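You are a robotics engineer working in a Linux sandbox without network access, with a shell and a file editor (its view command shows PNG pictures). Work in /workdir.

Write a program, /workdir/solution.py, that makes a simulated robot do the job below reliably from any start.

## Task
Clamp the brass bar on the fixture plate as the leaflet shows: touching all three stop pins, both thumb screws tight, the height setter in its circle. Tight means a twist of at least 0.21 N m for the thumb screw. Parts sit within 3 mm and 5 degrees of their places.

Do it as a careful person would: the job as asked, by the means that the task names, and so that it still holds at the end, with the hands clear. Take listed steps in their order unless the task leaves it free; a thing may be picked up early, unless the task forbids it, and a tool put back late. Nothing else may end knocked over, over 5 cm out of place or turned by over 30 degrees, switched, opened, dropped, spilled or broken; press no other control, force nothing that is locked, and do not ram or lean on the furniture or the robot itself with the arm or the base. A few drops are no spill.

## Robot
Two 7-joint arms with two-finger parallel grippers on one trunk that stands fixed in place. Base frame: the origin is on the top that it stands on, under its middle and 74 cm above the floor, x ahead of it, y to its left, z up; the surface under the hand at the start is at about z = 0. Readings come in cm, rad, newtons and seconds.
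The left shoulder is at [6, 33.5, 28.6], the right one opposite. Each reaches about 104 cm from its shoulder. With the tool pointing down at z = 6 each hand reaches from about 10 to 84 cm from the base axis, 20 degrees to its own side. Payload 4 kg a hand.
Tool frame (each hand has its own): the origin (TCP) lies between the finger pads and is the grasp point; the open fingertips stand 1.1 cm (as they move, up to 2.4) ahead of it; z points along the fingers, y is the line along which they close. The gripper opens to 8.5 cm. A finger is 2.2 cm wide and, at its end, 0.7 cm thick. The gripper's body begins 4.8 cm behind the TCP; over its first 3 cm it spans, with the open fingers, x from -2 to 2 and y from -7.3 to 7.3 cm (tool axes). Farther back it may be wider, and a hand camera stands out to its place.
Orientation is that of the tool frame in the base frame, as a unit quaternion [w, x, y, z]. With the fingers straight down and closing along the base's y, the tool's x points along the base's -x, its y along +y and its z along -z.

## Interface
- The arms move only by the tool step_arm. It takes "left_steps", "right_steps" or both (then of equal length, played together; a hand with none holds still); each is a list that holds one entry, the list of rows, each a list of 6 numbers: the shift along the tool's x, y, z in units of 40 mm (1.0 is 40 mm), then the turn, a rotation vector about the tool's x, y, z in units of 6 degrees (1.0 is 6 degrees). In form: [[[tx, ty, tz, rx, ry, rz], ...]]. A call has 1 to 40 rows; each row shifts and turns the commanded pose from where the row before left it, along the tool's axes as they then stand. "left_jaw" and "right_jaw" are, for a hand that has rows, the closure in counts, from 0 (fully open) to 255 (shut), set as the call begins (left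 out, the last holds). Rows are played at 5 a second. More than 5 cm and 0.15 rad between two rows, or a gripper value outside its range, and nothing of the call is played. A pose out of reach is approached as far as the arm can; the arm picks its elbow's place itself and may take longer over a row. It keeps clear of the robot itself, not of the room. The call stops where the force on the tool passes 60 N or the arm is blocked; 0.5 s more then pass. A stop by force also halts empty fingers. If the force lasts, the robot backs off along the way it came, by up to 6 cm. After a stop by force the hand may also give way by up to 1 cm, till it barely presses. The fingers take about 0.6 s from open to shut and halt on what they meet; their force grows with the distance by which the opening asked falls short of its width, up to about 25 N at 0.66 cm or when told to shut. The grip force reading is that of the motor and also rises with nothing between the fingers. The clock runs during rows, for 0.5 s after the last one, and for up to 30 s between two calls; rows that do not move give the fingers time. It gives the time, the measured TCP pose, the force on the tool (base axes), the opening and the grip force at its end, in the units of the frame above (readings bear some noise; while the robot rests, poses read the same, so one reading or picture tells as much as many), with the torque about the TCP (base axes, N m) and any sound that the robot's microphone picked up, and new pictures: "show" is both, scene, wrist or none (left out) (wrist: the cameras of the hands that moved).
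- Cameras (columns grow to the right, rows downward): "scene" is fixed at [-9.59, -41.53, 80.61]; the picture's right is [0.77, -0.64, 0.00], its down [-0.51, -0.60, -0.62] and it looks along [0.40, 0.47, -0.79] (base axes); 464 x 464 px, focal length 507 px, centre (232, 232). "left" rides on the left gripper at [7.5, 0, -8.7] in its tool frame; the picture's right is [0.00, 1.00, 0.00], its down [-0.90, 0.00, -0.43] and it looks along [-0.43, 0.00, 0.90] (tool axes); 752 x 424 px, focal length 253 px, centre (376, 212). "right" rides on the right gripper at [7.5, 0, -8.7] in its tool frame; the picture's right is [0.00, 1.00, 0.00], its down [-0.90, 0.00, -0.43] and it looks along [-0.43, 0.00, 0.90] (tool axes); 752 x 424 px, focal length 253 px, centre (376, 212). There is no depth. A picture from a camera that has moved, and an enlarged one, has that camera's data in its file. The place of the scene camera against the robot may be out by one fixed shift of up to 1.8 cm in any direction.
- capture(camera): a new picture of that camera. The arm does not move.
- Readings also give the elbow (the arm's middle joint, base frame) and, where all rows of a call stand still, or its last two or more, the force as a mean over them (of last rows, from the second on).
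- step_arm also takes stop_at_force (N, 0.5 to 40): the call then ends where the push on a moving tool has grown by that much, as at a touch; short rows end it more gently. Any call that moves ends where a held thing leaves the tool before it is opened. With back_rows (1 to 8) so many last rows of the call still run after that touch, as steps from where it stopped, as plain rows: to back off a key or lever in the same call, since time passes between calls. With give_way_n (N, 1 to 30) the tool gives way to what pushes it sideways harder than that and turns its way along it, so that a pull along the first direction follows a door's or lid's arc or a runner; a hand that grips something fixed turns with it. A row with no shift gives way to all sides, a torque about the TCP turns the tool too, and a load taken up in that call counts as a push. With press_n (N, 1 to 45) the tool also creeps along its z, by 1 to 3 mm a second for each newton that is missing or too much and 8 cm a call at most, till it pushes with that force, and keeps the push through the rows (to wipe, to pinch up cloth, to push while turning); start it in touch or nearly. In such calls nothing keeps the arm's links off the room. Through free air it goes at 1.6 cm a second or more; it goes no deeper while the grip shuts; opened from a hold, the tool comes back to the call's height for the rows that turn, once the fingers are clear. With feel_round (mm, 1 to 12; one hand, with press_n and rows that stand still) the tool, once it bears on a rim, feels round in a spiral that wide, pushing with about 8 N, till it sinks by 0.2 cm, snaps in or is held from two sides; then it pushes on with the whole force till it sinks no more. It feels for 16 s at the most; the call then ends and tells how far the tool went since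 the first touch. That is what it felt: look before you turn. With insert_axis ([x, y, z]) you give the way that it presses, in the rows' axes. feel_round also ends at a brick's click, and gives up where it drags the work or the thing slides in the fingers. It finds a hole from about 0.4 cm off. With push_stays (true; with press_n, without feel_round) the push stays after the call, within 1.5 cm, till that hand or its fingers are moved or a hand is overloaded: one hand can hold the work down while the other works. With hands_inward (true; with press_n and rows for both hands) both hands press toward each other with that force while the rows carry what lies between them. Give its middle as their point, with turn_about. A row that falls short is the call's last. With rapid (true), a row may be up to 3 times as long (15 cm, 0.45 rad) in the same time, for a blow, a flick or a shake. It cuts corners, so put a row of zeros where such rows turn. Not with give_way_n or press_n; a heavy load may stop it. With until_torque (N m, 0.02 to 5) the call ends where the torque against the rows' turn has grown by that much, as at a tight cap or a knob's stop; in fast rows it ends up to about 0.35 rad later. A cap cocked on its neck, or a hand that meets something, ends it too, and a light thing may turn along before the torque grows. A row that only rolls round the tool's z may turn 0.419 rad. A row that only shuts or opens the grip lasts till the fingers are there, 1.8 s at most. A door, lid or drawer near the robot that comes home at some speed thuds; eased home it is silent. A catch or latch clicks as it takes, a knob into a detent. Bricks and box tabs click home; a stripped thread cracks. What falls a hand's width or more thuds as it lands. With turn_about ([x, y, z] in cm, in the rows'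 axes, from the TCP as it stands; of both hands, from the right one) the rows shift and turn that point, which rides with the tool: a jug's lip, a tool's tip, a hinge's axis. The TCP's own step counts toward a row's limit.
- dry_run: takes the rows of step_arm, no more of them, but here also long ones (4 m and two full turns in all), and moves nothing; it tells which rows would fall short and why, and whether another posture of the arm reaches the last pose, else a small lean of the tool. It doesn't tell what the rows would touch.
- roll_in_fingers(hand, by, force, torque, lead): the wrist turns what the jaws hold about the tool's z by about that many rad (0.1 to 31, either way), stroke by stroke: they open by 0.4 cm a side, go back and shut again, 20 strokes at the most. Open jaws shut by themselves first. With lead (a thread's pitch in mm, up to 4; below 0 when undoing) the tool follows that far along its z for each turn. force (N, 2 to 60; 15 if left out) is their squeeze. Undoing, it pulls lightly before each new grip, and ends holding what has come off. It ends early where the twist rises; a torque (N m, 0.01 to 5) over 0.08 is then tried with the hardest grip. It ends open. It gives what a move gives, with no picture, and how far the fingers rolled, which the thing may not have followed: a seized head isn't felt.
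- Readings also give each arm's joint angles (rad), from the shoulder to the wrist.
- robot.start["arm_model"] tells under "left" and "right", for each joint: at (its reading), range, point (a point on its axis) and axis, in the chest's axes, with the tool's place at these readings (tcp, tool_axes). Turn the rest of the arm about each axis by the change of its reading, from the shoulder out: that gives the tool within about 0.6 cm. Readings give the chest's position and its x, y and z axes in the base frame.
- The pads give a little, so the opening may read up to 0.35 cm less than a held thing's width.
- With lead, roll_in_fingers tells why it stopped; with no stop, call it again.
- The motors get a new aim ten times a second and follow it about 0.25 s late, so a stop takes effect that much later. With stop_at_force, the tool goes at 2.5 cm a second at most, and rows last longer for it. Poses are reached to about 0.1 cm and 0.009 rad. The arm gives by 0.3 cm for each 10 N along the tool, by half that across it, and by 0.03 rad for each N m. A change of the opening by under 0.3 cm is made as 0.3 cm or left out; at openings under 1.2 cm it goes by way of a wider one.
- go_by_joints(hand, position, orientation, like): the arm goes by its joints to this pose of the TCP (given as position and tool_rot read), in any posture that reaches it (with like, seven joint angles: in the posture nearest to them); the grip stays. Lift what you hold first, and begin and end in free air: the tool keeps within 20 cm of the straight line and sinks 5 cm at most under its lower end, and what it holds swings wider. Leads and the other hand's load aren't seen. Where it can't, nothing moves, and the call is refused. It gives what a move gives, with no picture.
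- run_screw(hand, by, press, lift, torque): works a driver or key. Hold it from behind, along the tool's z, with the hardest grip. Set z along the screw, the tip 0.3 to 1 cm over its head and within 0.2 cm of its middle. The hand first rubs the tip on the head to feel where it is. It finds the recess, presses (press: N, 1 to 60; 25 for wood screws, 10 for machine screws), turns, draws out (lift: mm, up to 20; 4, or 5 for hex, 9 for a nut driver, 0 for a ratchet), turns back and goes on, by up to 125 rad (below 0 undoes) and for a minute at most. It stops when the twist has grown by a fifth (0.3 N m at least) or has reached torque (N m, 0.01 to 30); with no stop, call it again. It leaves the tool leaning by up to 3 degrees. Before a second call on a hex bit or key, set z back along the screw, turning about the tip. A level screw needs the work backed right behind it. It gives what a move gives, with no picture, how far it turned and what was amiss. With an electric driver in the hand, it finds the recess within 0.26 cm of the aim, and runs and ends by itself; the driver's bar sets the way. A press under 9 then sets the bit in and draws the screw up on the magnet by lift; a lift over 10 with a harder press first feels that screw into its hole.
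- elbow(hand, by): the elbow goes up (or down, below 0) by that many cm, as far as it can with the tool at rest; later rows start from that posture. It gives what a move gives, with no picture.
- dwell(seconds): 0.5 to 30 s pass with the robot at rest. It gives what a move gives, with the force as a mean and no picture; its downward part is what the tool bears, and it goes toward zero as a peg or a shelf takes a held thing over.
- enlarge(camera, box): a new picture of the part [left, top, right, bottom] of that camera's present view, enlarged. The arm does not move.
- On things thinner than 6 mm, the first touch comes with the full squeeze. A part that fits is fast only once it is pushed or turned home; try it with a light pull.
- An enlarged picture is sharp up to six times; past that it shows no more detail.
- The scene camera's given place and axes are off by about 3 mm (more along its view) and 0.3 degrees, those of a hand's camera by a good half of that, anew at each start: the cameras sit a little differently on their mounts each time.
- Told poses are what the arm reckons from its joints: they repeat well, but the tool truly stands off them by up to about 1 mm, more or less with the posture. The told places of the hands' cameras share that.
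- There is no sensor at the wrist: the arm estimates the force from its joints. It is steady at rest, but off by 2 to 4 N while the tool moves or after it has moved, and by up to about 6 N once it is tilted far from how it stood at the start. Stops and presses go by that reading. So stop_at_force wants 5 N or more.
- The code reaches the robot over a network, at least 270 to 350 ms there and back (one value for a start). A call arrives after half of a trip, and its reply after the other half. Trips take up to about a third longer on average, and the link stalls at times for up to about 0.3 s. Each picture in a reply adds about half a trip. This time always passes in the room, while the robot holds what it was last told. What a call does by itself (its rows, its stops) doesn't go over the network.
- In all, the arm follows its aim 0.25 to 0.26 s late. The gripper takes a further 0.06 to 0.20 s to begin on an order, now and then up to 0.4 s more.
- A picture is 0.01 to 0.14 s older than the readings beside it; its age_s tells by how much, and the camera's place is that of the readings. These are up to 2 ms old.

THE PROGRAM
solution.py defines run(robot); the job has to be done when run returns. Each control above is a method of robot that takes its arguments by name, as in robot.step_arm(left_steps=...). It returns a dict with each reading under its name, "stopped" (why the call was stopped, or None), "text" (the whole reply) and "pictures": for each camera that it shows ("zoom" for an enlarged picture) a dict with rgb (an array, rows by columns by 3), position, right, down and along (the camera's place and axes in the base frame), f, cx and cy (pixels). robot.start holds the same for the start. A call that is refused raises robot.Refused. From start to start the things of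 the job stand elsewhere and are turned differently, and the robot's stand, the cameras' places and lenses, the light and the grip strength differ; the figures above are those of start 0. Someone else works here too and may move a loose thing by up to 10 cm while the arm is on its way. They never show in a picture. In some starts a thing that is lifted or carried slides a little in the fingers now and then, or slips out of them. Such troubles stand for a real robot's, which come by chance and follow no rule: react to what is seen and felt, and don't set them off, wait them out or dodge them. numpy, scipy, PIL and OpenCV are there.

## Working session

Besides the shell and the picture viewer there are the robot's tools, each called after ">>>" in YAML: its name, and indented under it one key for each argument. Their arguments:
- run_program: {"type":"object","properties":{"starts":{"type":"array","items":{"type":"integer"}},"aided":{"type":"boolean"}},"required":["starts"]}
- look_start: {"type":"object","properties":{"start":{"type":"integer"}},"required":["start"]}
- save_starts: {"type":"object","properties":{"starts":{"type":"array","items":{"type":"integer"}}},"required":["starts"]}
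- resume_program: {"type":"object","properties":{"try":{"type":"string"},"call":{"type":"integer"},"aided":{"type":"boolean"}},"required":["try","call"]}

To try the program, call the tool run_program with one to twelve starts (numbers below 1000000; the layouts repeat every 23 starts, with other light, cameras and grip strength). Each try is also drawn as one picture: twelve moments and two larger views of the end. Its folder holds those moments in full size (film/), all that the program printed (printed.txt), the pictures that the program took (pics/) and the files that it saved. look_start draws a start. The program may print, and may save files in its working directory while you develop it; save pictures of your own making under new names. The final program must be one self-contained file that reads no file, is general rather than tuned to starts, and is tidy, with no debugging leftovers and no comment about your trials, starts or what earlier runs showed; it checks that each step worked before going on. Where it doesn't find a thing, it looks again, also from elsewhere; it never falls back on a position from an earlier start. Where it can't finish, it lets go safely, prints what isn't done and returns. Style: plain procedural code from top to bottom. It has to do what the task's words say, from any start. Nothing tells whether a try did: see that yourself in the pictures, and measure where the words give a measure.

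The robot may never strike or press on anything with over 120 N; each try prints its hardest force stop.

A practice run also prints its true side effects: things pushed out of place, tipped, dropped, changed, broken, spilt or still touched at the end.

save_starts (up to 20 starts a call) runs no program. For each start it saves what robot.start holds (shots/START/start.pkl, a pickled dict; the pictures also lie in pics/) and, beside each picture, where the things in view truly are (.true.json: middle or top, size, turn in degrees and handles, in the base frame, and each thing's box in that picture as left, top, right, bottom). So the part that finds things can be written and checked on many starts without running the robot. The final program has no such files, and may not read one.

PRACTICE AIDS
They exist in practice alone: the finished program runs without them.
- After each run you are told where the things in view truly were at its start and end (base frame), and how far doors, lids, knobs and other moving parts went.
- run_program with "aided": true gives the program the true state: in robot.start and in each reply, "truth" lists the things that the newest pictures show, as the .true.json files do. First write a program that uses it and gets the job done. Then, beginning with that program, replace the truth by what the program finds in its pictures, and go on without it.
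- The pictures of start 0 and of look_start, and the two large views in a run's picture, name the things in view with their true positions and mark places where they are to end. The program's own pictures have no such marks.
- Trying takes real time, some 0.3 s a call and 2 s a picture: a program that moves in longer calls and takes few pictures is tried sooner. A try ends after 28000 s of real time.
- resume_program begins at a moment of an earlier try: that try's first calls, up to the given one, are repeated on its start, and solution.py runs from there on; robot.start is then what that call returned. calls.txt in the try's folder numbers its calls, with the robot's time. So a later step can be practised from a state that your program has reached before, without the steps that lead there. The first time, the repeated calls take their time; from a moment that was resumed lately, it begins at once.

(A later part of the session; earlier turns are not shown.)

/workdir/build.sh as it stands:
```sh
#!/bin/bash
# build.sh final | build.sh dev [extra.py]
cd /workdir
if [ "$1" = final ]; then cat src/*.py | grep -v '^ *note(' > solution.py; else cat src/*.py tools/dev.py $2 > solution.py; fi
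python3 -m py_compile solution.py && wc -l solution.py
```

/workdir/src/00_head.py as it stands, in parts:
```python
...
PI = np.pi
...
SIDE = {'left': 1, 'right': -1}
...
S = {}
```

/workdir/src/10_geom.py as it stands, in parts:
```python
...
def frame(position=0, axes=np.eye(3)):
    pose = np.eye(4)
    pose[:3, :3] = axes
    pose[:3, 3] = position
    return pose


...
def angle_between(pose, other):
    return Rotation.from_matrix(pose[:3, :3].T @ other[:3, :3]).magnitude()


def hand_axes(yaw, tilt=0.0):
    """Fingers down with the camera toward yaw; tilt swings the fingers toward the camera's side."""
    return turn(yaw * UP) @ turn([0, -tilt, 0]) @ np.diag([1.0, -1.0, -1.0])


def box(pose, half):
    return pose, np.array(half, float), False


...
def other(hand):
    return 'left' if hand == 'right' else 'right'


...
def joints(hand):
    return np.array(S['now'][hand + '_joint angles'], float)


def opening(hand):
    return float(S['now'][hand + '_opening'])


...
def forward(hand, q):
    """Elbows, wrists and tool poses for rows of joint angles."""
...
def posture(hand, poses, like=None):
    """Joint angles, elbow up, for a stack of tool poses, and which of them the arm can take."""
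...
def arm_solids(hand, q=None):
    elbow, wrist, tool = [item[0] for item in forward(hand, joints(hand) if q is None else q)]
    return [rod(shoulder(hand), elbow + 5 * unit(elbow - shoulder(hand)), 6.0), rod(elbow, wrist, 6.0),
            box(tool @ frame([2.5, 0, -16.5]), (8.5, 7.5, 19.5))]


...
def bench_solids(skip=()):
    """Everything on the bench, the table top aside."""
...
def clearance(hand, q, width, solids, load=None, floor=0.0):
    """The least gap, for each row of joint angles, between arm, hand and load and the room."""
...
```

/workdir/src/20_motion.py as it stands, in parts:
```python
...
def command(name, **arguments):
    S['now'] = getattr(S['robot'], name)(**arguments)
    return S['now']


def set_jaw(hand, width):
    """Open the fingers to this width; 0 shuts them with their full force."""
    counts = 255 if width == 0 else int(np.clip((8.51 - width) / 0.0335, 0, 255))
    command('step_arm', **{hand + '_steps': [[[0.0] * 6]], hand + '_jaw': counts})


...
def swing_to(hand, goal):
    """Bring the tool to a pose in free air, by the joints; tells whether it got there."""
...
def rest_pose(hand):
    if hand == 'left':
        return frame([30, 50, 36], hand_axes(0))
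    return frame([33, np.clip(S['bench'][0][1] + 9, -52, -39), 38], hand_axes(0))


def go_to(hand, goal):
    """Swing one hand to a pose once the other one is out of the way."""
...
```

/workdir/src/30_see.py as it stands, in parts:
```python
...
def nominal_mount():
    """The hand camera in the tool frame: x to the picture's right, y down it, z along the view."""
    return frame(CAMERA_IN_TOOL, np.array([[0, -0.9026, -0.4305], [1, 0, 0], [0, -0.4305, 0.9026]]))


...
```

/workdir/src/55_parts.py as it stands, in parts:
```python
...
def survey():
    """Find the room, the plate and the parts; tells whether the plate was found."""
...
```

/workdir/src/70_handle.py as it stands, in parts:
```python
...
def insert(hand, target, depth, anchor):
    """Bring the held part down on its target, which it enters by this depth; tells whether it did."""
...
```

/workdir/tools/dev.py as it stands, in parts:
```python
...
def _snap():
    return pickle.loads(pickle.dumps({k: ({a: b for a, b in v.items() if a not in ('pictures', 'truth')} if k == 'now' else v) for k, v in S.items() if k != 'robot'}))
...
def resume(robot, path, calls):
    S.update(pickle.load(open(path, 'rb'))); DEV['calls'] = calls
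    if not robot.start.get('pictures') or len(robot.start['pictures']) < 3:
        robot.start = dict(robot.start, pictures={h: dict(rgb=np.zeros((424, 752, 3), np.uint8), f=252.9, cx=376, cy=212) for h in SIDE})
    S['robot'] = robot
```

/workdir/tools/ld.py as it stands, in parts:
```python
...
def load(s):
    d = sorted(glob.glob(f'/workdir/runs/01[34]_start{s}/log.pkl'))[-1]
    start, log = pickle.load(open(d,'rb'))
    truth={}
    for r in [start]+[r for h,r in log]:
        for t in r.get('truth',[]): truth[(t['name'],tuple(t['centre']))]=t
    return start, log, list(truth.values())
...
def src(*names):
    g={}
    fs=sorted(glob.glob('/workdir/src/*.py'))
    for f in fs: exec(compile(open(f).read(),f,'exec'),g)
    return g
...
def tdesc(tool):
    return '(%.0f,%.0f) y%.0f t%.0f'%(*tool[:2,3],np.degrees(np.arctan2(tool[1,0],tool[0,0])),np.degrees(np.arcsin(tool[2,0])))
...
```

```bash
cd /workdir && for s in 30 33 36 25; do echo == $s; grep -n -m3 -B2 -A1 REFUSED runs/021_start$s/log.txt | cut -c1-220; done; python3 -c "
import pickle
s=pickle.load(open('shots/0/start.pkl','rb'))
m=s['arm_model']
for j in m['right'] if isinstance(m['right'],list) else m['right'].items(): print(j)
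"
```

```text
== 30
149- 272  581.9 move screw left (37.92,-32.16,2.71 t130 y-94) (31.29,-17.43,8.69 t140 y75) True False
150- 275  589.2 take screw True 3.11 [0.14 -0.06 0.09]
151: 277  591.4 REFUSED go_by_joints it found no way there; nothing moved
152: 278  591.4 REFUSED go_by_joints it found no way there; nothing moved
153: 280  594.0 REFUSED go_by_joints it found no way there; nothing moved
154- 281  594.0 REFUSED go_by_joints it found no way there; nothing moved
== 33
59- 116  279.5 move pin right (39.07,13.41,2.92 t150 y167) (16.16,5.99,2.55 t120 y120) False False
60- 119  287.1 take pin True 1.21 [0.04 0.04 0.07]
61: 121  289.4 REFUSED go_by_joints it found no way there; nothing moved
62: 123  292.5 REFUSED go_by_joints it found no way there; nothing moved
63: 124  292.5 REFUSED go_by_joints it found no way there; nothing moved
64- 125  292.5 REFUSED go_by_joints it found no way there; nothing moved
== 36
90- 157  344.1 move post left (35.77,8.24,2.83 t140 y-60) (40.00,-3.07,3.33 t130 y-90) False False
91- 160  351.8 take post True 1.79 [-0.03 0.04 0.00]
92: 163  359.0 REFUSED go_by_joints it found no way there; nothing moved
93: 164  359.0 REFUSED go_by_joints it found no way there; nothing moved
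94: 165  359.0 REFUSED go_by_joints it found no way there; nothing moved
95- 167  362.4 REFUSED go_by_joints it found no way there; nothing moved
== 25
147- 257  567.4 move screw right (35.36,-23.79,2.87 t140 y146) (31.38,-9.88,8.39 t130 y-75) True False
148- 260  575.0 take screw True 3.12 [0.07 -0.07 0.00]
149: 262  577.3 REFUSED go_by_joints it found no way there; nothing moved
150- 265  591.2 aim screw [-0.02 -0.14 0.11] [0.00 -2.08 -0.01] 0.40 TRUE [31.0, -8.6, 11.3] t2 y-76
--
167- 296  687.6 move screw right (16.17,-0.87,2.87 t140 y-179) (31.38,-9.88,8.39 t130 y-75) True False
168- 299  695.1 take screw True 3.08 [0.03 -0.02 0.17]
169: 301  697.4 REFUSED go_by_joints it found no way there; nothing moved
170- 304  709.7 aim screw [-0.02 -0.08 0.10] [-0.12 -1.88 0.13] 0.49 TRUE [31.0, -8.6, 5.0] t0 y-77
--
189- 322  762.1   stopped step_arm stopped in row 3 (right hand): it sank and bears again, or is held from two sides; the commanded pose is now t
190- 322  782.4 feel stopped in row 3 (right hand): it sank and bears again, or is held from two sides; the commanded pose is now the measured one
191: 324  784.0 REFUSED go_by_joints it found no way there; nothing moved
192- 328  801.2 lower -0.11 [-2.00 1.00 0.70] 3.00
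('at', [-0.18291, 0.31765, -0.78592, 1.59244, 0.22881, 1.32593, 2.50769])
('range', [[-3.05433, 3.05433], [-2.19911, 2.19911], [-3.05433, 3.05433], [0.03491, 2.53073], [-3.05433, 3.05433], [-2.04204, 2.04204], [-3.05433, 3.05433]])
('point', [[6.0, -33.0, -12.83], [5.9, -33.53, 0.0], [12.25, -35.35, 19.99], [18.37, -36.02, 40.12], [34.33, -23.52, 35.23], [42.6, -17.42, 32.68], [42.6, -17.38, 15.93]])
('axis', [[0.0, 0.0, 1.0], [0.1818, 0.9833, 0.0], [-0.3071, 0.0568, -0.95], [-0.5324, 0.8172, 0.2209], [-0.7821, -0.5747, 0.2411], [-0.592, 0.806, 0.0008], [-0.0006, -0.0015, 1.0]])
('slides', [False, False, False, False, False, False, False])
('tcp', [42.61, -17.36, 1.73])
('tool_axes', [[-1.0, 0.0005, -0.0006], [0.0005, 1.0, 0.0015], [0.0006, 0.0015, -1.0]])
```

```bash
cd /workdir && sed -n 270,280p runs/021_start30/calls.txt | cut -c1-300; ls runs/021_start30 | head -30; cat /tmp/t5.py
```

```text
270 580.8 s go_by_joints
271 581.9 s step_arm
272 582.2 s enlarge
273 583.8 s step_arm
274 588.0 s step_arm
275 589.2 s step_arm
276 591.4 s step_arm
277 594.0 s go_by_joints
278 596.0 s step_arm
279 599.2 s go_by_joints
280 602.8 s go_by_joints
S_102.pkl
S_133.pkl
S_166.pkl
S_186.pkl
S_203.pkl
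S_233.pkl
S_250.pkl
S_269.pkl
S_32.pkl
S_412.pkl
S_49.pkl
S_66.pkl
S_83.pkl
calls.txt
film
film.png
log.txt
looks.pkl
pics
printed.txt
solution.py
import sys,time,pickle,os; sys.path.insert(0,'/workdir/tools')
from ld import *
g=src(); globals().update(g)
for s in map(int,sys.argv[1:]):
    f=f'/tmp/world{s}.pkl'
    if not os.path.exists(f):
        views,truth=setup(g,s); T=tparts(truth); measure_room(views); find_fixtures(views)
        pickle.dump(({k:(v if k!='now' else {a:b for a,b in v.items() if a!='pictures'}) for k,v in S.items()},T),open(f,'wb'))
    W,T=pickle.load(open(f,'rb')); S.clear(); S.update(W)
    S['parts']=[dict(kind=t['kind'],pose=true_pose(g,t),home=None) for t in T]
    t0=time.time(); out=[]
    for kind,goal in goals():
        seq=''
        for it in range(6):
            p,m=next_move(kind,goal)
            if not m: seq+='FAIL'+str([desc(kind,p['pose']) for p in S['parts'] if p['kind']==kind and p['home'] is None]); break
            if p['kind']!=kind: seq+='[%s]'%p['kind']
            if m['cramped']: seq+='C'
            tl=lambda T:'%.0f'%abs(0) if abs(T[2,0])<.01 else '%.0f'%np.degrees(np.arcsin(T[2,0]))
            seq+=m['hand'][0]+('' if tl(m['pick'])=='0'==tl(m['place']) else '%s>%s'%(tl(m['pick']),tl(m['place'])))
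            p['pose']=m['target']
            if m['final']: p['home']=goal; break
        out.append(seq)
    print(s,'%.0fs'%(time.time()-t0),' '.join(out))
```

```bash
cd /workdir && cat > /tmp/x1.py <<'EOF'

def dev_main(robot):
    S.update(robot=robot, now=robot.start, parts=[], held=None, absent=[], white={},
             mount={hand: nominal_mount() for hand in SIDE}, bench=(np.array([0, -48.0]), np.array([62, 50.0])),
             fixed={'unseen': [box(frame([70, 0, 0]), (25, 45, 24)), box(frame([72, 0, 100]), (10, 200, 100)),
                               box(frame([0, -62, 100]), (200, 10, 100))]})
    survey()
    rng = np.random.default_rng(int(abs(S['plate'][1, 3]) * 1000))
    out = []
    for hand in ('right', 'left'):
        go_to(hand, frame([32, 10 * SIDE[hand], 20], hand_axes(0)))
        set_jaw(hand, 2.0)
        solids = bench_solids() + arm_solids(other(hand))
        t0 = S['now']['time_s']
        while S['now']['time_s'] < t0 + 330:
            goal = frame([rng.uniform(12, 46), rng.uniform(-20, 40) * SIDE[hand], rng.uniform(9, 16)], hand_axes(rng.uniform(0, 2 * PI), np.radians(rng.choice([0, 30, 40, 50, 60, -30, -40]))))
            q, ok = posture(hand, goal[None])
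            if not ok[0]: continue
            q0 = joints(hand)
            qs = np.linspace(q0, q[0], 40)
            track = forward(hand, qs)[2][:, :3, 3]
            astray = np.linalg.norm(track - np.linspace(track[0], track[-1], 40), axis=1).max()
            if astray > 16 or track[:, 2].min() < min(track[0, 2], track[-1, 2]) - 2.5 or clearance(hand, qs, 2.0, solids).min() < 1.5: continue
            x, y, z, w = map(float, Rotation.from_matrix(goal[:3, :3]).as_quat())
            t1 = S['now']['time_s']
            try:
                command('go_by_joints', hand=hand, position=[*map(float, goal[:3, 3])], orientation=[w, x, y, z], like=[*map(float, q[0])])
                out.append((hand, q0, q[0], joints(hand), S['now']['time_s'] - t1, S['now']['stopped']))
            except robot.Refused as e:
                out.append((hand, q0, q[0], None, 0, str(e)))
            pickle.dump((out, _snap()), open('x1.pkl', 'wb'))
            if len(out) > 600: break
    for hand in SIDE:
        swing_to(hand, rest_pose(hand))
EOF
./build.sh dev /tmp/x1.py
```

```text
1704 solution.py
```

>>> run_program:
  starts: [25,30,33]

```text
start 25: the program ran to its end; ended at 807 s after 139 calls; force stops 0; side effects: none; picture: runs/022_start25/film.png
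truly, at the start (base frame, cm): rest button middle [43.4, -0.7, 1.1], turned 74.0 degrees; stop pin middle [45.7, 20.0, 1.8], turned -165.0 degrees; rest button middle [40.7, 2.9, 1.1], turned -16.0 degrees; stop pin middle [20.8, 2.7, 1.8], turned 19.0 degrees; rest button middle [44.9, 23.3, 1.1], turned 23.0 degrees; stop pin middle [26.3, -15.1, 1.8], turned 33.0 degrees; brass bar middle [26.1, -45.7, 0.6], turned 14.0 degrees; heel post middle [41.8, 9.2, 2.1], turned -100.0 degrees; clamp strap middle [26.3, -34.2, 0.6], turned 42.0 degrees; heel post middle [37.1, 38.3, 2.1], turned 148.0 degrees; clamp strap middle [14.7, -9.9, 0.6], turned 136.0 degrees; height setter middle [55.9, -15.4, 1.0], turned 175.0 degrees; thumb screw middle [32.6, -21.8, 1.6], turned 146.0 degrees; thumb screw middle [38.2, -40.1, 1.6], turned 132.0 degrees; clamping leaflet middle [58.5, 10.0, 13.3], turned -90.0 degrees
truly, at the end (base frame, cm): rest button middle [43.4, -0.7, 1.1], turned 74.0 degrees; stop pin middle [45.7, 20.0, 1.8], turned -165.0 degrees; rest button middle [40.7, 2.9, 1.1], turned -16.0 degrees; stop pin middle [20.8, 2.7, 1.8], turned 19.0 degrees; rest button middle [44.9, 23.3, 1.1], turned 23.0 degrees; stop pin middle [26.3, -15.1, 1.8], turned 33.0 degrees; brass bar middle [26.1, -45.7, 0.6], turned 14.0 degrees; heel post middle [41.8, 9.2, 2.1], turned -100.0 degrees; clamp strap middle [26.3, -34.2, 0.6], turned 42.0 degrees; heel post middle [37.1, 38.3, 2.1], turned 148.0 degrees; clamp strap middle [14.7, -9.9, 0.6], turned 136.0 degrees; thumb screw middle [32.6, -21.8, 1.6], turned 146.0 degrees; thumb screw middle [38.2, -40.1, 1.6], turned 132.0 degrees; speed knob middle [39.5, 58.5, 0.9], turned -90.0 degrees; cover middle [29.0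, 61.5, 0.8], turned -90.0 degrees; fan middle [39.5, 67.0, 1.4], turned -90.0 degrees

start 30: the program ran to its end; ended at 807 s after 131 calls; force stops 0; side effects: none; picture: runs/022_start30/film.png
truly, at the start (base frame, cm): rest button middle [45.7, 16.4, 1.1], turned 110.0 degrees; stop pin middle [5.1, 9.4, 1.8], turned 60.0 degrees; rest button middle [14.7, 9.8, 1.1], turned 143.0 degrees; stop pin middle [21.8, 8.5, 0.6], turned -66.0 degrees; rest button middle [20.4, -0.6, 1.1], turned -111.0 degrees; stop pin middle [50.0, 25.9, 1.8], turned 167.0 degrees; brass bar middle [30.1, -52.8, 0.6], turned -3.0 degrees; heel post middle [33.6, 4.5, 2.1], turned 36.0 degrees; clamp strap middle [27.4, -29.2, 0.6], turned -17.0 degrees; heel post middle [12.3, 19.3, 2.1], turned 116.0 degrees; clamp strap middle [44.8, -31.5, 0.6], turned 59.0 degrees; thumb screw middle [47.8, -44.6, 1.6], turned -37.0 degrees; thumb screw middle [37.6, -35.8, 1.6], turned -95.0 degrees; clamping leaflet middle [61.5, -10.2, 13.3], turned -86.0 degrees
truly, at the end (base frame, cm): rest button middle [45.7, 16.4, 1.1], turned 110.0 degrees; stop pin middle [5.1, 9.4, 1.8], turned 60.0 degrees; rest button middle [14.7, 9.8, 1.1], turned 143.0 degrees; stop pin middle [21.8, 8.5, 0.6], turned -66.0 degrees; rest button middle [20.4, -0.6, 1.1], turned -111.0 degrees; brass bar middle [30.1, -52.8, 0.6], turned -3.0 degrees; heel post middle [33.6, 4.5, 2.1], turned 36.0 degrees; clamp strap middle [27.4, -29.2, 0.6], turned -17.0 degrees; heel post middle [12.3, 19.3, 2.1], turned 116.0 degrees; clamp strap middle [44.8, -31.5, 0.6], turned 59.0 degrees; height setter middle [14.3, -36.3, 1.0], turned -40.0 degrees; thumb screw middle [47.8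, -44.6, 1.6], turned -37.0 degrees; thumb screw middle [37.6, -35.8, 1.6], turned -95.0 degrees; cover middle [29.0, 51.5, 0.8], turned -90.0 degrees; speed knob middle [39.5, 48.5, 0.9], turned -90.0 degrees; fan middle [39.5, 57.0, 1.4], turned -90.0 degrees

start 33: the program ran to its end; ended at 810 s after 140 calls; force stops 0; side effects: none; picture: runs/022_start33/film.png
truly, at the start (base frame, cm): rest button middle [12.5, 15.3, 1.1], turned 157.0 degrees; stop pin middle [39.8, 13.2, 0.6], turned -103.0 degrees; rest button middle [26.7, 43.2, 1.1], turned 30.0 degrees; stop pin middle [40.8, 21.8, 1.8], turned -28.0 degrees; rest button middle [20.3, 2.4, 1.1], turned -159.0 degrees; stop pin middle [44.7, 17.0, 0.6], turned 115.0 degrees; brass bar middle [19.6, -23.0, 0.6], turned -151.0 degrees; heel post middle [32.6, 50.6, 2.1], turned -82.0 degrees; clamp strap middle [17.3, -4.8, 0.6], turned -32.0 degrees; heel post middle [20.4, 18.6, 2.1], turned -2.0 degrees; clamp strap middle [34.1, -32.5, 0.6], turned -156.0 degrees; height setter middle [29.8, -16.7, 1.0], turned 126.0 degrees; thumb screw middle [39.8, -3.4, 1.6], turned -124.0 degrees; thumb screw middle [44.6, -16.5, 1.6], turned -104.0 degrees; clamping leaflet middle [56.7, 11.7, 13.3], turned -91.0 degrees
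truly, at the end (base frame, cm): rest button middle [12.5, 15.3, 1.1], turned 157.0 degrees; stop pin middle [39.8, 13.2, 0.6], turned -103.0 degrees; rest button middle [26.7, 43.2, 1.1], turned 30.0 degrees; rest button middle [20.3, 2.4, 1.1], turned -159.0 degrees; stop pin middle [44.7, 17.0, 0.6], turned 115.0 degrees; brass bar middle [19.6, -23.0, 0.6], turned -151.0 degrees; heel post middle [32.6, 50.6, 2.1], turned -82.0 degrees; clamp strap middle [17.3, -4.8, 0.6], turned -32.0 degrees; heel post middle [20.4, 18.6, 2.1], turned -2.0 degrees; clamp strap middle [34.1, -32.5, 0.6], turned -156.0 degrees; height setter middle [29.8, -16.7, 1.0], turned 126.0 degrees; thumb screw middle [39.8, -3.4, 1.6], turned -124.0 degrees; thumb screw middle [44.6, -16.5, 1.6], turned -104.0 degrees; speed knob middle [39.5, 68.5, 0.9], turned -90.0 degrees; cover middle [29.0, 71.5, 0.8], turned -90.0 degrees; fan middle [39.5, 77.0, 1.4], turned -90.0 degrees
```

```bash
cd /workdir && cat > /tmp/a1.py <<'EOF'
import sys,pickle; sys.path.insert(0,'/workdir/tools')
from ld import *
g=src(); globals().update(g)
np.set_printoptions(precision=2,suppress=True,linewidth=200)
n=0;k=0
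for s in (25,30,33):
    out,snap=pickle.load(open(f'runs/022_start{s}/x1.pkl','rb')); S.update(snap)
    for hand,q0,q1,qe,dt,st in out:
        n+=1
        if qe is None or np.abs(qe-q1).max()>.05:
            k+=1
            T=forward(hand,q1)[2][0]
            print(s,hand[0],q0,q1,None if qe is None else qe,tdesc(T),'z%.0f'%T[2,3])
print(n,k)
EOF
python3 /tmp/a1.py
```

```text
25 r [-0.04  0.48  0.    2.02 -0.    0.65  2.26] [ 0.66  0.83  0.    1.51 -0.38  1.42  2.71] [ 0.62  0.83 -0.07  1.51 -0.34  1.41  2.68] (28,-1) y-177 t40 z12
25 r [ 1.24  0.66  0.03  1.56 -0.02  0.93 -2.15] [ 0.44  0.58  0.    1.88 -0.66  1.16  2.5 ] [ 0.4   0.58 -0.06  1.88 -0.63  1.14  2.47] (29,-3) y144 t40 z16
25 r [ 0.06  0.44  0.02  2.38 -0.26  0.84 -0.14] [ 0.43  0.88  0.    1.69 -0.67  1.29  2.68] [ 0.38  0.88 -0.07  1.68 -0.63  1.26  2.64] (30,-2) y153 t50 z9
25 r [ 0.24  0.47  0.    2.1  -0.79  0.78 -0.87] [ 1.22  1.01  0.    0.97 -0.27  1.81  2.75] [ 1.19  1.01 -0.07  0.97 -0.22  1.8   2.71] (14,13) y-134 t40 z15
25 r [ 1.44  0.64  0.01  1.64 -0.01  0.86  1.87] [ 0.6   0.63  0.    1.79 -0.76  1.1   2.35] [ 0.55  0.63 -0.07  1.79 -0.73  1.07  2.32] (28,5) y141 t40 z15
25 r [ 0.59  0.48  0.    2.23 -0.88  0.7  -0.69] [ 0.64  0.81  0.    1.41  0.28  1.56 -2.79] [ 0.67  0.81  0.07  1.42  0.25  1.55 -2.76] (41,-18) y-118 t40 z15
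25 r [ 0.67  0.81  0.07  1.42  0.25  1.55 -2.76] [-1.09  0.24  0.    2.41 -0.31  0.98 -0.3 ] [-1.02  0.24  0.08  2.41 -0.32  0.99 -0.27] (18,-40) y-93 t-30 z15
25 r [-1.02  0.24  0.08  2.41 -0.32  0.99 -0.27] [ 0.65  0.88  0.    1.85  0.89  1.29 -2.77] [ 0.68  0.87  0.06  1.85  0.87  1.25 -2.74] (45,-33) y-83 t60 z11
25 r [ 0.68  0.61 -0.04  2.13 -1.25  0.91  2.62] [ 0.16  0.37  0.    2.42  0.32  0.85 -2.92] [ 0.2   0.36  0.05  2.42  0.3   0.85 -2.9 ] (19,-38) y-143 t30 z12
25 l [ 0.62  0.76  0.    1.57 -0.42  1.41 -0.48] [ 0.4   0.58  0.    1.75 -0.39  1.22  2.55] [ 0.35  0.58 -0.07  1.75 -0.36  1.2   2.52] (34,9) y-157 t30 z15
25 l [ 0.35  0.67 -0.01  2.04 -0.34  1.09 -0.21] [ 1.04  0.69  0.    1.53 -0.27  1.38  2.71] [ 0.99  0.69 -0.07  1.53 -0.23  1.38  2.67] (18,-4) y151 t30 z15
25 l [ 0.99  0.69 -0.07  1.53 -0.23  1.38  2.67] [-0.17  0.79  0.    1.63 -0.26  1.56  2.92] [-0.21  0.79 -0.05  1.64 -0.23  1.55  2.9 ] (35,30) y-151 t50 z15
25 l [-0.21  0.79 -0.05  1.64 -0.23  1.55  2.9 ] [ 0.53 -0.   -0.    2.47  0.    0.68  2.75] [ 0.45  0.   -0.07  2.47  0.    0.67  2.76] (23,23) y172 t-0 z15
25 l [ 0.93  0.23 -0.02  2.49  0.01  0.42  0.49] [ 0.91  1.02  0.    0.92 -0.43  1.52  2.27] [ 0.89  1.03 -0.06  0.91 -0.38  1.52  2.24] (30,-20) y-177 t30 z12
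25 l [ 0.76  1.02  0.02  1.5  -0.83  1.45  2.64] [ 0.85  0.93  0.    1.62 -0.92  1.36  2.61] [ 0.81  0.94 -0.06  1.62 -0.89  1.33  2.59] (14,-13) y-165 t60 z12
25 l [0.25 0.2  0.03 2.44 1.24 0.38 1.19] [1.19 0.6  0.   1.79 0.   0.75 1.45] [ 1.15  0.6  -0.05  1.79  0.04  0.75  1.42] (23,-9) y-151 t-0 z9
25 l [-0.86  0.41 -0.    2.48 -0.71  0.87 -0.26] [ 0.62  0.71  0.    2.12 -0.95  1.03  2.8 ] [ 0.58  0.71 -0.06  2.12 -0.92  1.    2.77] (16,-0) y-150 t50 z11
25 l [ 0.86  0.41  0.    1.93 -0.    0.81  0.47] [ 0.08  0.38  0.    1.98  0.    0.79 -2.59] [ 0.12  0.38  0.05  1.98 -0.03  0.79 -2.54] (44,30) y144 t0 z15
25 l [-0.53  0.32  0.01  2.49 -1.09  0.8   2.68] [ 0.59  0.96  0.    1.43 -0.5   1.51  2.71] [ 0.55  0.97 -0.08  1.43 -0.45  1.49  2.67] (29,-0) y-175 t50 z10
25 l [ 1.34  0.43  0.02  2.09  0.96  0.54 -1.84] [-0.09 -0.02 -0.    2.45  0.    0.71 -1.8 ] [ 0.08 -0.03  0.17  2.46  0.01  0.71 -1.8 ] (25,35) y108 t-0 z16
25 l [ 1.13  0.74  0.03  1.64  0.51  1.07 -2.35] [ 0.19  0.77  0.    1.7  -0.31  1.32  2.85] [ 0.15  0.78 -0.07  1.7  -0.26  1.31  2.8 ] (35,18) y-164 t40 z10
30 r [ 0.48  0.5   0.01  1.92 -0.01  0.73 -0.83] [ 0.78 -0.   -0.    2.5   0.    0.65  2.24] [ 0.58 -0.   -0.18  2.49 -0.01  0.65  2.25] (19,-20) y173 t0 z15
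30 r [ 0.58  0.85 -0.01  1.37 -0.69  1.25 -0.94] [ 0.9   0.84  0.    1.57 -0.72  1.14  2.39] [ 0.85  0.84 -0.07  1.57 -0.67  1.12  2.35] (20,14) y163 t40 z10
30 r [ 1.11  0.53 -0.02  1.66  0.01  0.95 -0.81] [ 0.88  0.8   0.    1.6   0.33  1.38 -2.8 ] [ 0.91  0.8   0.06  1.6   0.3   1.37 -2.76] (35,-13) y-100 t40 z11
30 r [0.04 0.54 0.   2.07 0.16 1.22 0.13] [ 0.02  0.47  0.    1.97  0.    0.7  -2.76] [ 0.08  0.47  0.07  1.97 -0.05  0.71 -2.71] (45,-32) y-157 t-0 z11
30 r [ 0.08  0.47  0.07  1.97 -0.05  0.71 -2.71] [0.49 0.46 0.   1.8  0.   0.88 1.  ] [ 0.44  0.46 -0.05  1.8   0.03  0.88  0.97] (44,-13) y85 t-0 z15
30 l [ 0.81  0.76 -0.01  1.47 -0.15  1.59 -0.2 ] [ 0.94  1.18  0.    1.05  0.6   1.8  -2.6 ] [ 0.97  1.18  0.06  1.05  0.56  1.78 -2.57] (45,8) y86 t60 z10
30 l [ 0.95  1.03 -0.01  0.91  0.3   1.83  0.43] [ 0.71  0.92  0.    1.26 -0.28  1.61  2.78] [ 0.67  0.93 -0.08  1.25 -0.23  1.61  2.74] (32,-0) y164 t40 z12
30 l [ 0.52  0.8  -0.01  1.36 -0.54  1.18 -1.06] [ 0.59  1.06  0.    1.3  -0.39  1.77  2.82] [ 0.54  1.07 -0.09  1.29 -0.35  1.76  2.77] (28,4) y172 t60 z12
30 l [ 0.55  0.5   0.01  2.02 -0.49  1.01 -0.57] [ 0.64  0.43  0.    2.31 -0.88  0.9   2.65] [ 0.58  0.43 -0.07  2.31 -0.86  0.88  2.62] (13,4) y-147 t40 z14
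30 l [ 1.24  0.67 -0.04  1.58  0.04  0.9   1.4 ] [ 0.2   0.94  0.    1.47 -0.87  1.48  2.51] [ 0.16  0.95 -0.05  1.46 -0.83  1.46  2.49] (43,2) y-130 t60 z14
30 l [ 0.78  0.59 -0.02  2.15 -1.57  0.58  2.48] [ 0.83  1.12  0.    1.03 -0.51  1.72  2.58] [ 0.81  1.12 -0.06  1.03 -0.47  1.7   2.56] (26,-11) y171 t50 z10
33 r [ 0.04  0.3   0.02  2.49 -0.49  0.82 -0.33] [-0.    0.17  0.    2.25  0.    0.73 -0.36] [ 0.03  0.16  0.05  2.25 -0.01  0.73 -0.34] (34,-33) y-21 t0 z16
33 r [ 0.71  0.35 -0.04  2.25  0.76  0.82  0.74] [ 0.03  0.89  0.    1.97 -0.98  1.19  2.87] [-0.01  0.89 -0.06  1.97 -0.95  1.15  2.84] (35,-8) y119 t60 z9
33 r [ 0.99  0.59  0.02  1.9   0.63  0.92 -2.32] [ 0.97  0.52  0.    1.83 -0.43  1.18  2.52] [ 0.91  0.53 -0.08  1.83 -0.39  1.16  2.48] (15,1) y-174 t30 z16
33 r [ 1.02  0.38 -0.01  2.11 -0.96  0.47 -1.47] [1.18 0.64 0.   1.48 0.   1.02 2.64] [ 1.14  0.65 -0.05  1.47  0.04  1.02  2.61] (26,15) y-141 t0 z15
33 l [ 0.72  0.23 -0.    1.98  0.01  0.93 -0.73] [ 1.19  0.65  0.    2.12 -0.65 -0.37 -2.79] [ 1.14  0.65 -0.06  2.12 -0.7  -0.39 -2.72] (33,-16) y131 t-40 z9
33 l [-0.1   0.67 -0.    1.78  0.08  1.22  0.09] [ 1.16  0.32  0.    2.31 -1.35  0.28 -1.29] [ 1.12  0.32 -0.05  2.31 -1.32  0.26 -1.32] (15,-8) y80 t-30 z14
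33 l [0.11 0.49 0.   2.01 0.23 1.13 0.28] [ 0.97  0.75  0.    1.67 -0.24  1.39  2.9 ] [ 0.93  0.75 -0.08  1.67 -0.2   1.38  2.85] (17,4) y145 t40 z12
33 l [-0.23  0.53 -0.04  2.14 -0.33  0.94  2.81] [ 0.41  0.76  0.    1.78 -0.97  1.13  2.48] [ 0.38  0.76 -0.06  1.77 -0.93  1.1   2.45] (35,-5) y-127 t50 z13
33 l [ 0.47  0.73 -0.04  2.08 -1.36  1.05  2.75] [ 0.67  0.9   0.    1.38 -0.8   1.38  2.34] [ 0.64  0.9  -0.06  1.38 -0.76  1.36  2.32] (30,-14) y-151 t50 z15
33 l [ 0.7   0.89  0.    1.45 -0.11  1.5  -0.12] [ 0.88  0.59  0.    1.89  0.31  1.12 -2.76] [ 0.92  0.59  0.05  1.89  0.29  1.11 -2.73] (32,15) y96 t30 z12
33 l [ 0.92  0.59  0.05  1.89  0.29  1.11 -2.73] [-0.02  0.05  0.    2.38  0.    0.72  1.42] [-0.08  0.04 -0.05  2.38  0.    0.72  1.43] (29,34) y-80 t-0 z16
33 l [ 0.01  0.76 -0.02  1.76 -0.28  1.28 -0.26] [ 1.05  0.81  0.    1.61 -0.29  1.56  2.89] [ 1.    0.82 -0.08  1.6  -0.25  1.55  2.85] (13,3) y142 t50 z14
33 l [ 1.04  1.1   0.05  1.13  0.51  1.81 -2.63] [1.46 0.32 0.   2.3  0.56 0.91 0.56] [ 1.4   0.33 -0.07  2.29  0.58  0.92  0.54] (21,14) y-141 t-30 z14
33 l [-0.17  0.71 -0.01  1.79 -0.32  1.29 -0.31] [ 0.64  0.92  0.    1.52 -0.46  1.67  2.8 ] [ 0.59  0.92 -0.08  1.52 -0.42  1.65  2.76] (22,4) y174 t60 z15
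293 46
```

```bash
cd /workdir && for s in 25 28 30 33 35 36; do echo == $s; grep -E 'REFUSED| take | lower | move |inspect' runs/021_start$s/log.txt | awk '{ if ($3=="REFUSED") {c++} else { if (c) print prev2 " || " substr(prev,1,60) " -> " c " refusals"; c=0; if ($3=="move") prev2=$0; prev=$0 } }' | cut -c1-200 | sed -E 's/ +/ /g'; done
```

```text
== 25
 257 567.4 move screw right (35.36,-23.79,2.87 t140 y146) (31.38,-9.88,8.39 t130 y-75) True False || 260 575.0 take screw True 3.12 [0.07 -0.07 0.00] -> 1 refusals
 296 687.6 move screw right (16.17,-0.87,2.87 t140 y-179) (31.38,-9.88,8.39 t130 y-75) True False || 299 695.1 take screw True 3.08 [0.03 -0.02 0.17] -> 1 refusals
 296 687.6 move screw right (16.17,-0.87,2.87 t140 y-179) (31.38,-9.88,8.39 t130 y-75) True False || 321 762.1 lower 6.21 [1.00 -1.50 -1.30] 3.00 -> 1 refusals
== 28
 150 364.0 move pin right (40.53,43.84,2.92 t150 y-91) (16.16,0.99,2.55 t120 y120) False False || 153 371.5 take pin True 1.17 [0.07 0.06 0.01] -> 2 refusals
== 30
 272 581.9 move screw left (37.92,-32.16,2.71 t130 y-94) (31.29,-17.43,8.69 t140 y75) True False || 275 589.2 take screw True 3.11 [0.14 -0.06 0.09] -> 10 refusals
 297 614.0 move screw left (38.37,-32.20,2.71 t130 y-95) (31.29,-17.43,8.69 t140 y75) True False || 300 621.8 take screw True 3.01 [0.01 -0.00 0.08] -> 10 refusals
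 322 646.6 move screw left (38.51,-32.30,2.71 t130 y-95) (31.29,-17.43,8.69 t140 y75) True False || 325 653.9 take screw True 3.01 [0.08 -0.05 0.06] -> 10 refusals
 347 678.8 move screw left (38.54,-32.61,2.87 t140 y-96) (31.65,-17.41,8.40 t130 y60) True False || 350 686.7 take screw True 3.01 [-0.06 -0.01 -0.18] -> 15 refusals
 396 778.2 move screw right (44.88,-13.45,2.49 t120 y-90) (30.99,-17.62,8.99 t150 y90) True False || 399 785.7 take screw True 3.08 [-0.01 0.02 0.00] -> 1 refusals
== 33
 116 279.5 move pin right (39.07,13.41,2.92 t150 y167) (16.16,5.99,2.55 t120 y120) False False || 119 287.1 take pin True 1.21 [0.04 0.04 0.07] -> 5 refusals
 135 313.1 move pin right (15.50,8.60,2.92 t150 y44) (16.16,5.99,2.55 t120 y120) False False || 138 320.6 take pin True 1.21 [0.02 0.03 0.04] -> 5 refusals
 154 344.9 move pin right (15.63,8.48,2.92 t150 y44) (16.16,5.99,2.55 t120 y120) False False || 157 352.2 take pin True 1.15 [0.00 0.02 0.08] -> 5 refusals
 204 459.1 move pin right (44.18,16.74,2.92 t150 y-155) (16.16,5.99,2.55 t120 y120) False False || 207 466.4 take pin True 1.15 [-0.04 0.05 -0.00] -> 5 refusals
 223 495.0 move pin right (15.47,7.54,2.92 t150 y-45) (16.16,5.99,2.55 t120 y120) False False || 226 502.6 take pin True 1.21 [-0.07 -0.05 0.07] -> 5 refusals
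 254 553.9 move pin right (17.44,8.58,2.92 t150 y-3) (16.16,5.99,2.55 t120 y120) False False || 257 561.1 take pin True 1.21 [0.04 -0.04 0.06] -> 1 refusals
== 35
 318 775.4 move screw right (30.58,-13.88,2.87 t140 y135) (31.41,0.09,8.40 t130 y-75) True False || 321 783.0 take screw True 3.09 [-0.02 0.03 0.13] -> 1 refusals
 318 775.4 move screw right (30.58,-13.88,2.87 t140 y135) (31.41,0.09,8.40 t130 y-75) True False || 343 851.4 lower 5.98 [3.80 2.80 1.30] 2.99 -> 1 refusals
== 36
 157 344.1 move post left (35.77,8.24,2.83 t140 y-60) (40.00,-3.07,3.33 t130 y-90) False False || 160 351.8 take post True 1.79 [-0.03 0.04 0.00] -> 5 refusals
```

```bash
cd /workdir && sed -n 115,123p runs/021_start33/calls.txt; ls runs/021_start33/S_*; cat > /tmp/x2.py <<'EOF'

def dev_main(robot):
    resume(robot, '/workdir/runs/021_start33/S_100.pkl', 120)
    S['now'] = robot.start
    rng = np.random.default_rng(1)
    out = []
    hand = 'right'
    solids = bench_solids() + arm_solids(other(hand))
    t0 = S['now']['time_s']
    while S['now']['time_s'] < t0 + 400 and len(out) < 250 and opening(hand) > 0.8:
        goal = frame([rng.uniform(12, 46), rng.uniform(-20, 40) * SIDE[hand], rng.uniform(10, 16)], hand_axes(rng.uniform(0, 2 * PI), np.radians(rng.choice([0, 15, 30, 40, 50, 60, -30, -40]))))
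        q, ok = posture(hand, goal[None])
        if not ok[0]: continue
        q0 = joints(hand)
        qs = np.linspace(q0, q[0], 40)
        track = forward(hand, qs)[2][:, :3, 3]
        astray = np.linalg.norm(track - np.linspace(track[0], track[-1], 40), axis=1).max()
        if astray > 16 or track[:, 2].min() < min(track[0, 2], track[-1, 2]) - 2.5 or clearance(hand, qs, 2.0, solids).min() < 1.5: continue
        x, y, z, w = map(float, Rotation.from_matrix(goal[:3, :3]).as_quat())
        t1 = S['now']['time_s']
        try:
            command('go_by_joints', hand=hand, position=[*map(float, goal[:3, 3])], orientation=[w, x, y, z], like=[*map(float, q[0])])
            out.append((hand, q0, q[0], joints(hand), S['now']['time_s'] - t1, S['now']['stopped']))
        except robot.Refused as e:
            out.append((hand, q0, q[0], None, 0, str(e)))
        pickle.dump((out, _snap()), open('x1.pkl', 'wb'))
EOF
ls runs/021_start33/S_* | tr '\n' ' '
```

```text
115 279.5 s step_arm
116 279.9 s enlarge
117 281.2 s step_arm
118 285.6 s step_arm
119 287.1 s step_arm
120 289.4 s step_arm
121 292.5 s go_by_joints
122 295.0 s step_arm
123 298.9 s go_by_joints
runs/021_start33/S_113.pkl
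runs/021_start33/S_201.pkl
runs/021_start33/S_295.pkl
runs/021_start33/S_312.pkl
runs/021_start33/S_32.pkl
runs/021_start33/S_331.pkl
runs/021_start33/S_361.pkl
runs/021_start33/S_378.pkl
runs/021_start33/S_396.pkl
runs/021_start33/S_446.pkl
runs/021_start33/S_49.pkl
runs/021_start33/S_66.pkl
runs/021_start33/S_96.pkl
runs/021_start33/S_113.pkl runs/021_start33/S_201.pkl runs/021_start33/S_295.pkl runs/021_start33/S_312.pkl runs/021_start33/S_32.pkl runs/021_start33/S_331.pkl runs/021_start33/S_361.pkl runs/021_start33/S_378.pkl runs/021_start33/S_396.pkl runs/021_start33/S_446.pkl runs/021_start33/S_49.pkl runs/021_start33/S_66.pkl runs/021_start33/S_96.pkl 
```

```bash
cd /workdir && sed -i 's/S_100.pkl/S_113.pkl/' /tmp/x2.py && ./build.sh dev /tmp/x2.py
```

```text
1696 solution.py
```

>>> resume_program:
  try: "021_start33"
  call: 120

```text
start 33: the program ran to its end; ended at 670 s after 62 calls; force stops 0; side effects: none; picture: runs/023_start33/film.png
truly, at the start (base frame, cm): rest button middle [12.5, 15.3, 1.1], turned 157.0 degrees; stop pin middle [39.8, 13.2, 0.6], turned -103.0 degrees; rest button middle [26.7, 43.2, 1.1], turned 30.0 degrees; stop pin middle [40.8, 21.8, 1.8], turned -28.0 degrees; rest button middle [20.3, 2.4, 1.1], turned -159.0 degrees; stop pin middle [44.7, 17.0, 0.6], turned 115.0 degrees; brass bar middle [19.6, -23.0, 0.6], turned -151.0 degrees; heel post middle [32.6, 50.6, 2.1], turned -82.0 degrees; clamp strap middle [17.3, -4.8, 0.6], turned -32.0 degrees; heel post middle [20.4, 18.6, 2.1], turned -2.0 degrees; clamp strap middle [34.1, -32.5, 0.6], turned -156.0 degrees; height setter middle [29.8, -16.7, 1.0], turned 126.0 degrees; thumb screw middle [39.8, -3.4, 1.6], turned -124.0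 degrees; thumb screw middle [44.6, -16.5, 1.6], turned -104.0 degrees; clamping leaflet middle [56.7, 11.7, 13.3], turned -91.0 degrees
truly, at the end (base frame, cm): rest button middle [29.7, 12.2, 1.9], turned 142.0 degrees; stop pin middle [34.5, 10.8, 2.6], turned -83.0 degrees; rest button middle [31.0, 5.5, 1.9], turned 75.0 degrees; stop pin middle [34.1, 12.0, 2.3], turned 16.0 degrees; rest button middle [32.3, 12.2, 1.9], turned 171.0 degrees; stop pin middle [44.7, 17.0, 0.6], turned 115.0 degrees; brass bar middle [19.6, -23.0, 0.6], turned -151.0 degrees; heel post middle [32.6, 50.6, 2.1], turned -82.0 degrees; clamp strap middle [17.3, -4.8, 0.6], turned -32.0 degrees; heel post middle [20.4, 18.6, 2.1], turned -2.0 degrees; clamp strap middle [34.1, -32.5, 0.6], turned -156.0 degrees; height setter middle [29.8, -16.7, 1.0], turned 126.0 degrees; thumb screw middle [39.8, -3.4, 1.6], turned -124.0 degrees; thumb screw middle [44.6, -16.5, 1.6], turned -104.0 degrees; clamping leaflet middle [56.7, 11.7, 13.3], turned -91.0 degrees; speed knob middle [39.5, 68.5, 0.9], turned -90.0 degrees
```

```bash
cd /workdir && cat > /tmp/a1.py <<'EOF'
import sys,pickle; sys.path.insert(0,'/workdir/tools')
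from ld import *
g=src(); globals().update(g)
np.set_printoptions(precision=2,suppress=True,linewidth=200)
out,snap=pickle.load(open(f'runs/023_start33/x1.pkl','rb')); S.update(snap)
for hand,q0,q1,qe,dt,st in out:
    Ts=forward(hand,np.linspace(q0,q1,30))[2]
    tilt=np.degrees(np.arccos(-Ts[:,2,2]))
    up=Ts[:,2,:3]  # world up in the tool frame
    dev=np.degrees(np.arccos(np.clip(up@up[0],-1,1)))
    print('REF' if qe is None else 'ok ', '%.1fs'%dt,'tilt %.0f..%.0f max %.0f'%(tilt[0],tilt[-1],tilt.max()),'dev end %.0f max %.0f'%(dev[-1],dev.max()),'rot %.0f'%np.degrees(angle_between(Ts[0],Ts[-1])), 'dq',q1-q0, '' if qe is None or np.abs(qe-q1).max()<.12 else qe-q1)
EOF
python3 /tmp/a1.py | sort | cut -c1-170
```

```text
REF 0.0s tilt 15..40 max 40 dev end 25 max 30 rot 146 dq [ 1.07  0.34  0.   -0.24  1.29  0.22 -4.62] 
REF 0.0s tilt 15..40 max 40 dev end 25 max 38 rot 161 dq [-1.11  0.   -0.04  0.12 -0.93  0.15  5.27] 
REF 0.0s tilt 15..40 max 40 dev end 55 max 55 rot 58 dq [ 0.84  0.08  0.    0.26  1.43  0.1  -1.75] 
REF 0.0s tilt 30..30 max 30 dev end 0 max 51 rot 176 dq [-0.89  0.19 -0.01 -0.32 -1.21  0.29  5.02] 
REF 0.0s tilt 30..40 max 40 dev end 70 max 70 rot 93 dq [-0.4  -0.45  0.02  0.95  0.63 -1.45 -1.69] 
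REF 0.0s tilt 40..60 max 60 dev end 100 max 100 rot 148 dq [ 0.36  0.57  0.01 -0.99  0.31  0.81  3.1 ] 
REF 0.0s tilt 50..0 max 50 dev end 50 max 61 rot 103 dq [ 1.17  0.07  0.06 -0.57  1.02 -0.12 -3.6 ] 
REF 0.0s tilt 50..15 max 50 dev end 35 max 73 rot 141 dq [ 0.33 -0.76  0.06  1.17  0.92 -1.07 -4.67] 
REF 0.0s tilt 50..30 max 50 dev end 80 max 80 rot 88 dq [ 0.83 -0.12  0.06 -0.06  1.22  0.05 -2.5 ] 
REF 0.0s tilt 60..40 max 60 dev end 100 max 100 rot 138 dq [-0.17 -0.18  0.05  0.02  1.21  0.03 -2.8 ] 
ok  10.0s tilt 15..0 max 15 dev end 15 max 18 rot 159 dq [ 0.19 -0.28  0.01  0.41  0.31 -0.15 -3.14] 
ok  10.2s tilt 30..0 max 30 dev end 30 max 36 rot 146 dq [-0.7  -0.52  0.07  0.86  0.36 -0.7  -3.15] 
ok  10.4s tilt 15..30 max 30 dev end 15 max 15 rot 131 dq [ 0.08  0.23  0.04 -0.32  1.18 -0.2  -3.28] 
ok  10.4s tilt 40..15 max 40 dev end 55 max 57 rot 120 dq [ 1.11 -0.17 -0.02 -0.1   0.8  -0.05  2.46] 
ok  10.8s tilt 0..30 max 30 dev end 30 max 30 rot 162 dq [ 0.52  0.3   0.02 -0.31  0.2   0.5  -3.39] 
ok  10.8s tilt 15..40 max 40 dev end 55 max 55 rot 140 dq [ 0.29 -0.2  -0.04  0.75  0.62 -0.41  3.16] 
ok  10.8s tilt 30..30 max 31 dev end 60 max 60 rot 156 dq [-0.69 -0.41  0.02  0.71  0.24 -0.31 -3.24] 
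ok  10.8s tilt 30..30 max 31 dev end 60 max 60 rot 180 dq [ 0.23  0.22 -0.01 -0.48 -0.23  0.29  3.21] 
ok  11.0s tilt 15..30 max 30 dev end 15 max 15 rot 87 dq [ 0.57  0.13  0.03  0.13  1.27  0.16 -3.15] 
ok  11.0s tilt 30..30 max 34 dev end 60 max 61 rot 155 dq [-0.22  0.38 -0.03 -0.97 -0.44  0.57  3.45] 
ok  11.0s tilt 50..40 max 50 dev end 90 max 90 rot 174 dq [ 0.15  0.02  0.06 -0.12  0.06 -0.04 -3.12] 
ok  13.7s tilt 15..nan max nan dev end 15 max 20 rot 142 dq [-0.45 -0.41  0.02  0.64 -0.22 -0.44  4.43] 
ok  14.1s tilt 30..15 max 30 dev end 15 max 44 rot 153 dq [-0.63 -0.11 -0.03  0.08 -0.52 -0.45  4.5 ] 
ok  14.2s tilt 40..15 max 41 dev end 25 max 60 rot 168 dq [ 0.45  0.49  0.02 -1.32  1.56  0.88 -4.6 ] 
ok  16.4s tilt 15..30 max 30 dev end 15 max 34 rot 40 dq [ 0.76  0.18  0.01 -0.31 -0.59  0.31  5.23] 
ok  2.7s tilt 60..30 max 60 dev end 30 max 30 rot 31 dq [-0.2  -0.45 -0.01  0.37 -0.09 -0.52  0.37] 
ok  2.9s tilt 0..50 max 50 dev end 50 max 50 rot 59 dq [-0.29  0.32 -0.02 -0.19 -0.52  0.64  0.02] 
ok  2.9s tilt 15..50 max 50 dev end 35 max 35 rot 51 dq [-0.66  0.3   0.07 -0.06 -0.67  0.32  0.63] 
ok  2.9s tilt 40..30 max 40 dev end 10 max 10 rot 10 dq [-0.56 -0.13  0.01  0.02  0.52  0.07  0.07] 
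ok  3.2s tilt 30..30 max 31 dev end 0 max 3 rot 37 dq [ 0.27  0.4  -0.02 -0.81 -0.57  0.61 -0.35] 
ok  3.5s tilt 0..nan max nan dev end 0 max 0 rot 68 dq [-0.29 -0.1   0.03  0.15 -0.02 -0.05 -0.86] 
ok  3.6s tilt 60..50 max 61 dev end 10 max 10 rot 66 dq [ 0.48  0.19  0.05 -0.82  0.7   0.57 -0.17] 
ok  3.7s tilt 40..0 max 40 dev end 40 max 40 rot 45 dq [-0.75 -0.64  0.02  0.94  0.36 -0.9   0.29] 
ok  3.9s tilt 15..0 max 15 dev end 15 max 15 rot 32 dq [ 1.17  0.16  0.07 -0.44  0.31  0.11 -0.88] 
ok  3.9s tilt 30..40 max 41 dev end 10 max 11 rot 88 dq [-0.28 -0.2   0.07  0.51 -1.   -0.57 -0.18] 
ok  3.9s tilt 30..nan max nan dev end 30 max 30 rot 44 dq [-0.11 -0.25  0.02  0.45 -0.56 -0.4   0.96] 
ok  4.0s tilt 50..15 max 50 dev end 35 max 35 rot 94 dq [ 1.16 -0.36 -0.06  0.42 -0.06 -0.68  0.29] 
ok  4.1s tilt 15..60 max 60 dev end 45 max 45 rot 53 dq [ 0.5   0.47  0.   -0.14 -0.8   0.43  0.71] 
ok  4.1s tilt 40..15 max 40 dev end 55 max 55 rot 98 dq [-0.62 -0.44  0.03  0.55 -1.1  -0.63 -0.09] 
ok  4.4s tilt 30..0 max 30 dev end 30 max 30 rot 33 dq [ 0.32  0.09 -0.01 -0.42  1.14  0.55 -1.14] 
ok  4.4s tilt 50..30 max 50 dev end 20 max 20 rot 67 dq [ 0.35 -0.25  0.05  0.29 -0.4  -0.9  -0.87] 
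ok  4.6s tilt 50..0 max 50 dev end 50 max 50 rot 85 dq [ 0.41 -0.1   0.06 -0.25  1.02 -0.28  0.03] 
ok  4.7s tilt 0..0 max 0 dev end 0 max 0 rot 71 dq [ 0.06 -0.13  0.    0.33  0.   -0.21 -1.3 ] 
ok  4.8s tilt 30..15 max 30 dev end 45 max 45 rot 95 dq [-0.1  -0.37 -0.    0.43  0.66 -0.49  1.13] 
ok  5.0s tilt 15..0 max 15 dev end 15 max 15 rot 27 dq [ 0.99  0.19  0.04 -0.49  0.03  0.56 -1.36] 
ok  5.2s tilt 0..30 max 30 dev end 30 max 30 rot 37 dq [-0.41 -0.15 -0.03  0.4  -1.39 -0.46  1.33] 
ok  5.3s tilt 0..50 max 50 dev end 50 max 50 rot 130 dq [ 0.25  0.48  0.09 -0.11 -0.58 -1.27 -1.73] [-0.75 -0.06 -0.58 -0.02  0.57  0.53  0.35]
ok  5.3s tilt 30..30 max 30 dev end 60 max 60 rot 69 dq [ 0.16  0.35 -0.03 -0.71 -0.93  1.12  1.1 ] 
ok  5.5s tilt 30..30 max 30 dev end 60 max 60 rot 63 dq [-0.24 -0.07  0.02 -0.11 -1.12  0.48  1.23] 
ok  5.9s tilt 0..50 max 50 dev end 50 max 50 rot 121 dq [-0.66  0.4  -0.02 -0.47  0.3   0.9  -1.44] 
ok  6.5s tilt 30..15 max 30 dev end 45 max 45 rot 61 dq [-0.71  0.26  0.02 -0.43  1.53  0.62 -1.43] 
ok  8.0s tilt 0..40 max 40 dev end 40 max 40 rot 154 dq [-0.79  0.05 -0.    0.31 -1.21  0.   -1.76] 
ok  8.0s tilt 15..40 max 40 dev end 55 max 55 rot 82 dq [-0.18  0.01 -0.04  0.25 -1.13 -0.    2.21] 
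ok  8.2s tilt 0..60 max 60 dev end 60 max 60 rot 66 dq [ 0.85  0.66 -0.02 -0.43  0.9   0.64 -2.03] 
ok  8.2s tilt 30..15 max 30 dev end 45 max 45 rot 154 dq [-0.4  -0.49  0.02  0.98  0.34 -0.76 -2.39] 
ok  8.2s tilt 30..30 max 30 dev end 60 max 60 rot 66 dq [-1.06 -0.26 -0.    0.76 -0.94 -0.59  2.27] 
ok  8.5s tilt 0..30 max 30 dev end 30 max 30 rot 133 dq [-0.87  0.23  0.06 -0.17 -0.75  0.1  -2.54] 
ok  8.7s tilt 0..15 max 15 dev end 15 max 15 rot 127 dq [-0.18 -0.02 -0.01  0.25 -0.34 -0.04  2.67] 
ok  8.7s tilt 30..50 max 50 dev end 80 max 80 rot 90 dq [-0.94  0.19  0.02 -0.04 -0.95  0.01  2.33] 
ok  9.1s tilt 50..30 max 50 dev end 80 max 80 rot 104 dq [ 0.83 -0.29  0.07  0.1   0.7  -0.07 -2.46] 
ok  9.3s tilt 30..15 max 30 dev end 45 max 45 rot 164 dq [ 0.89 -0.05  0.   -0.09  0.05 -0.2   2.51] 
ok  9.5s tilt 30..15 max 30 dev end 45 max 46 rot 167 dq [ 0.51 -0.07  0.02 -0.16  0.29 -0.05  2.62] /tmp/a1.py:8: RuntimeWarning: invalid value encountered in arccos
  tilt=np.degrees(np.arccos(-Ts[:,2,2]))
```

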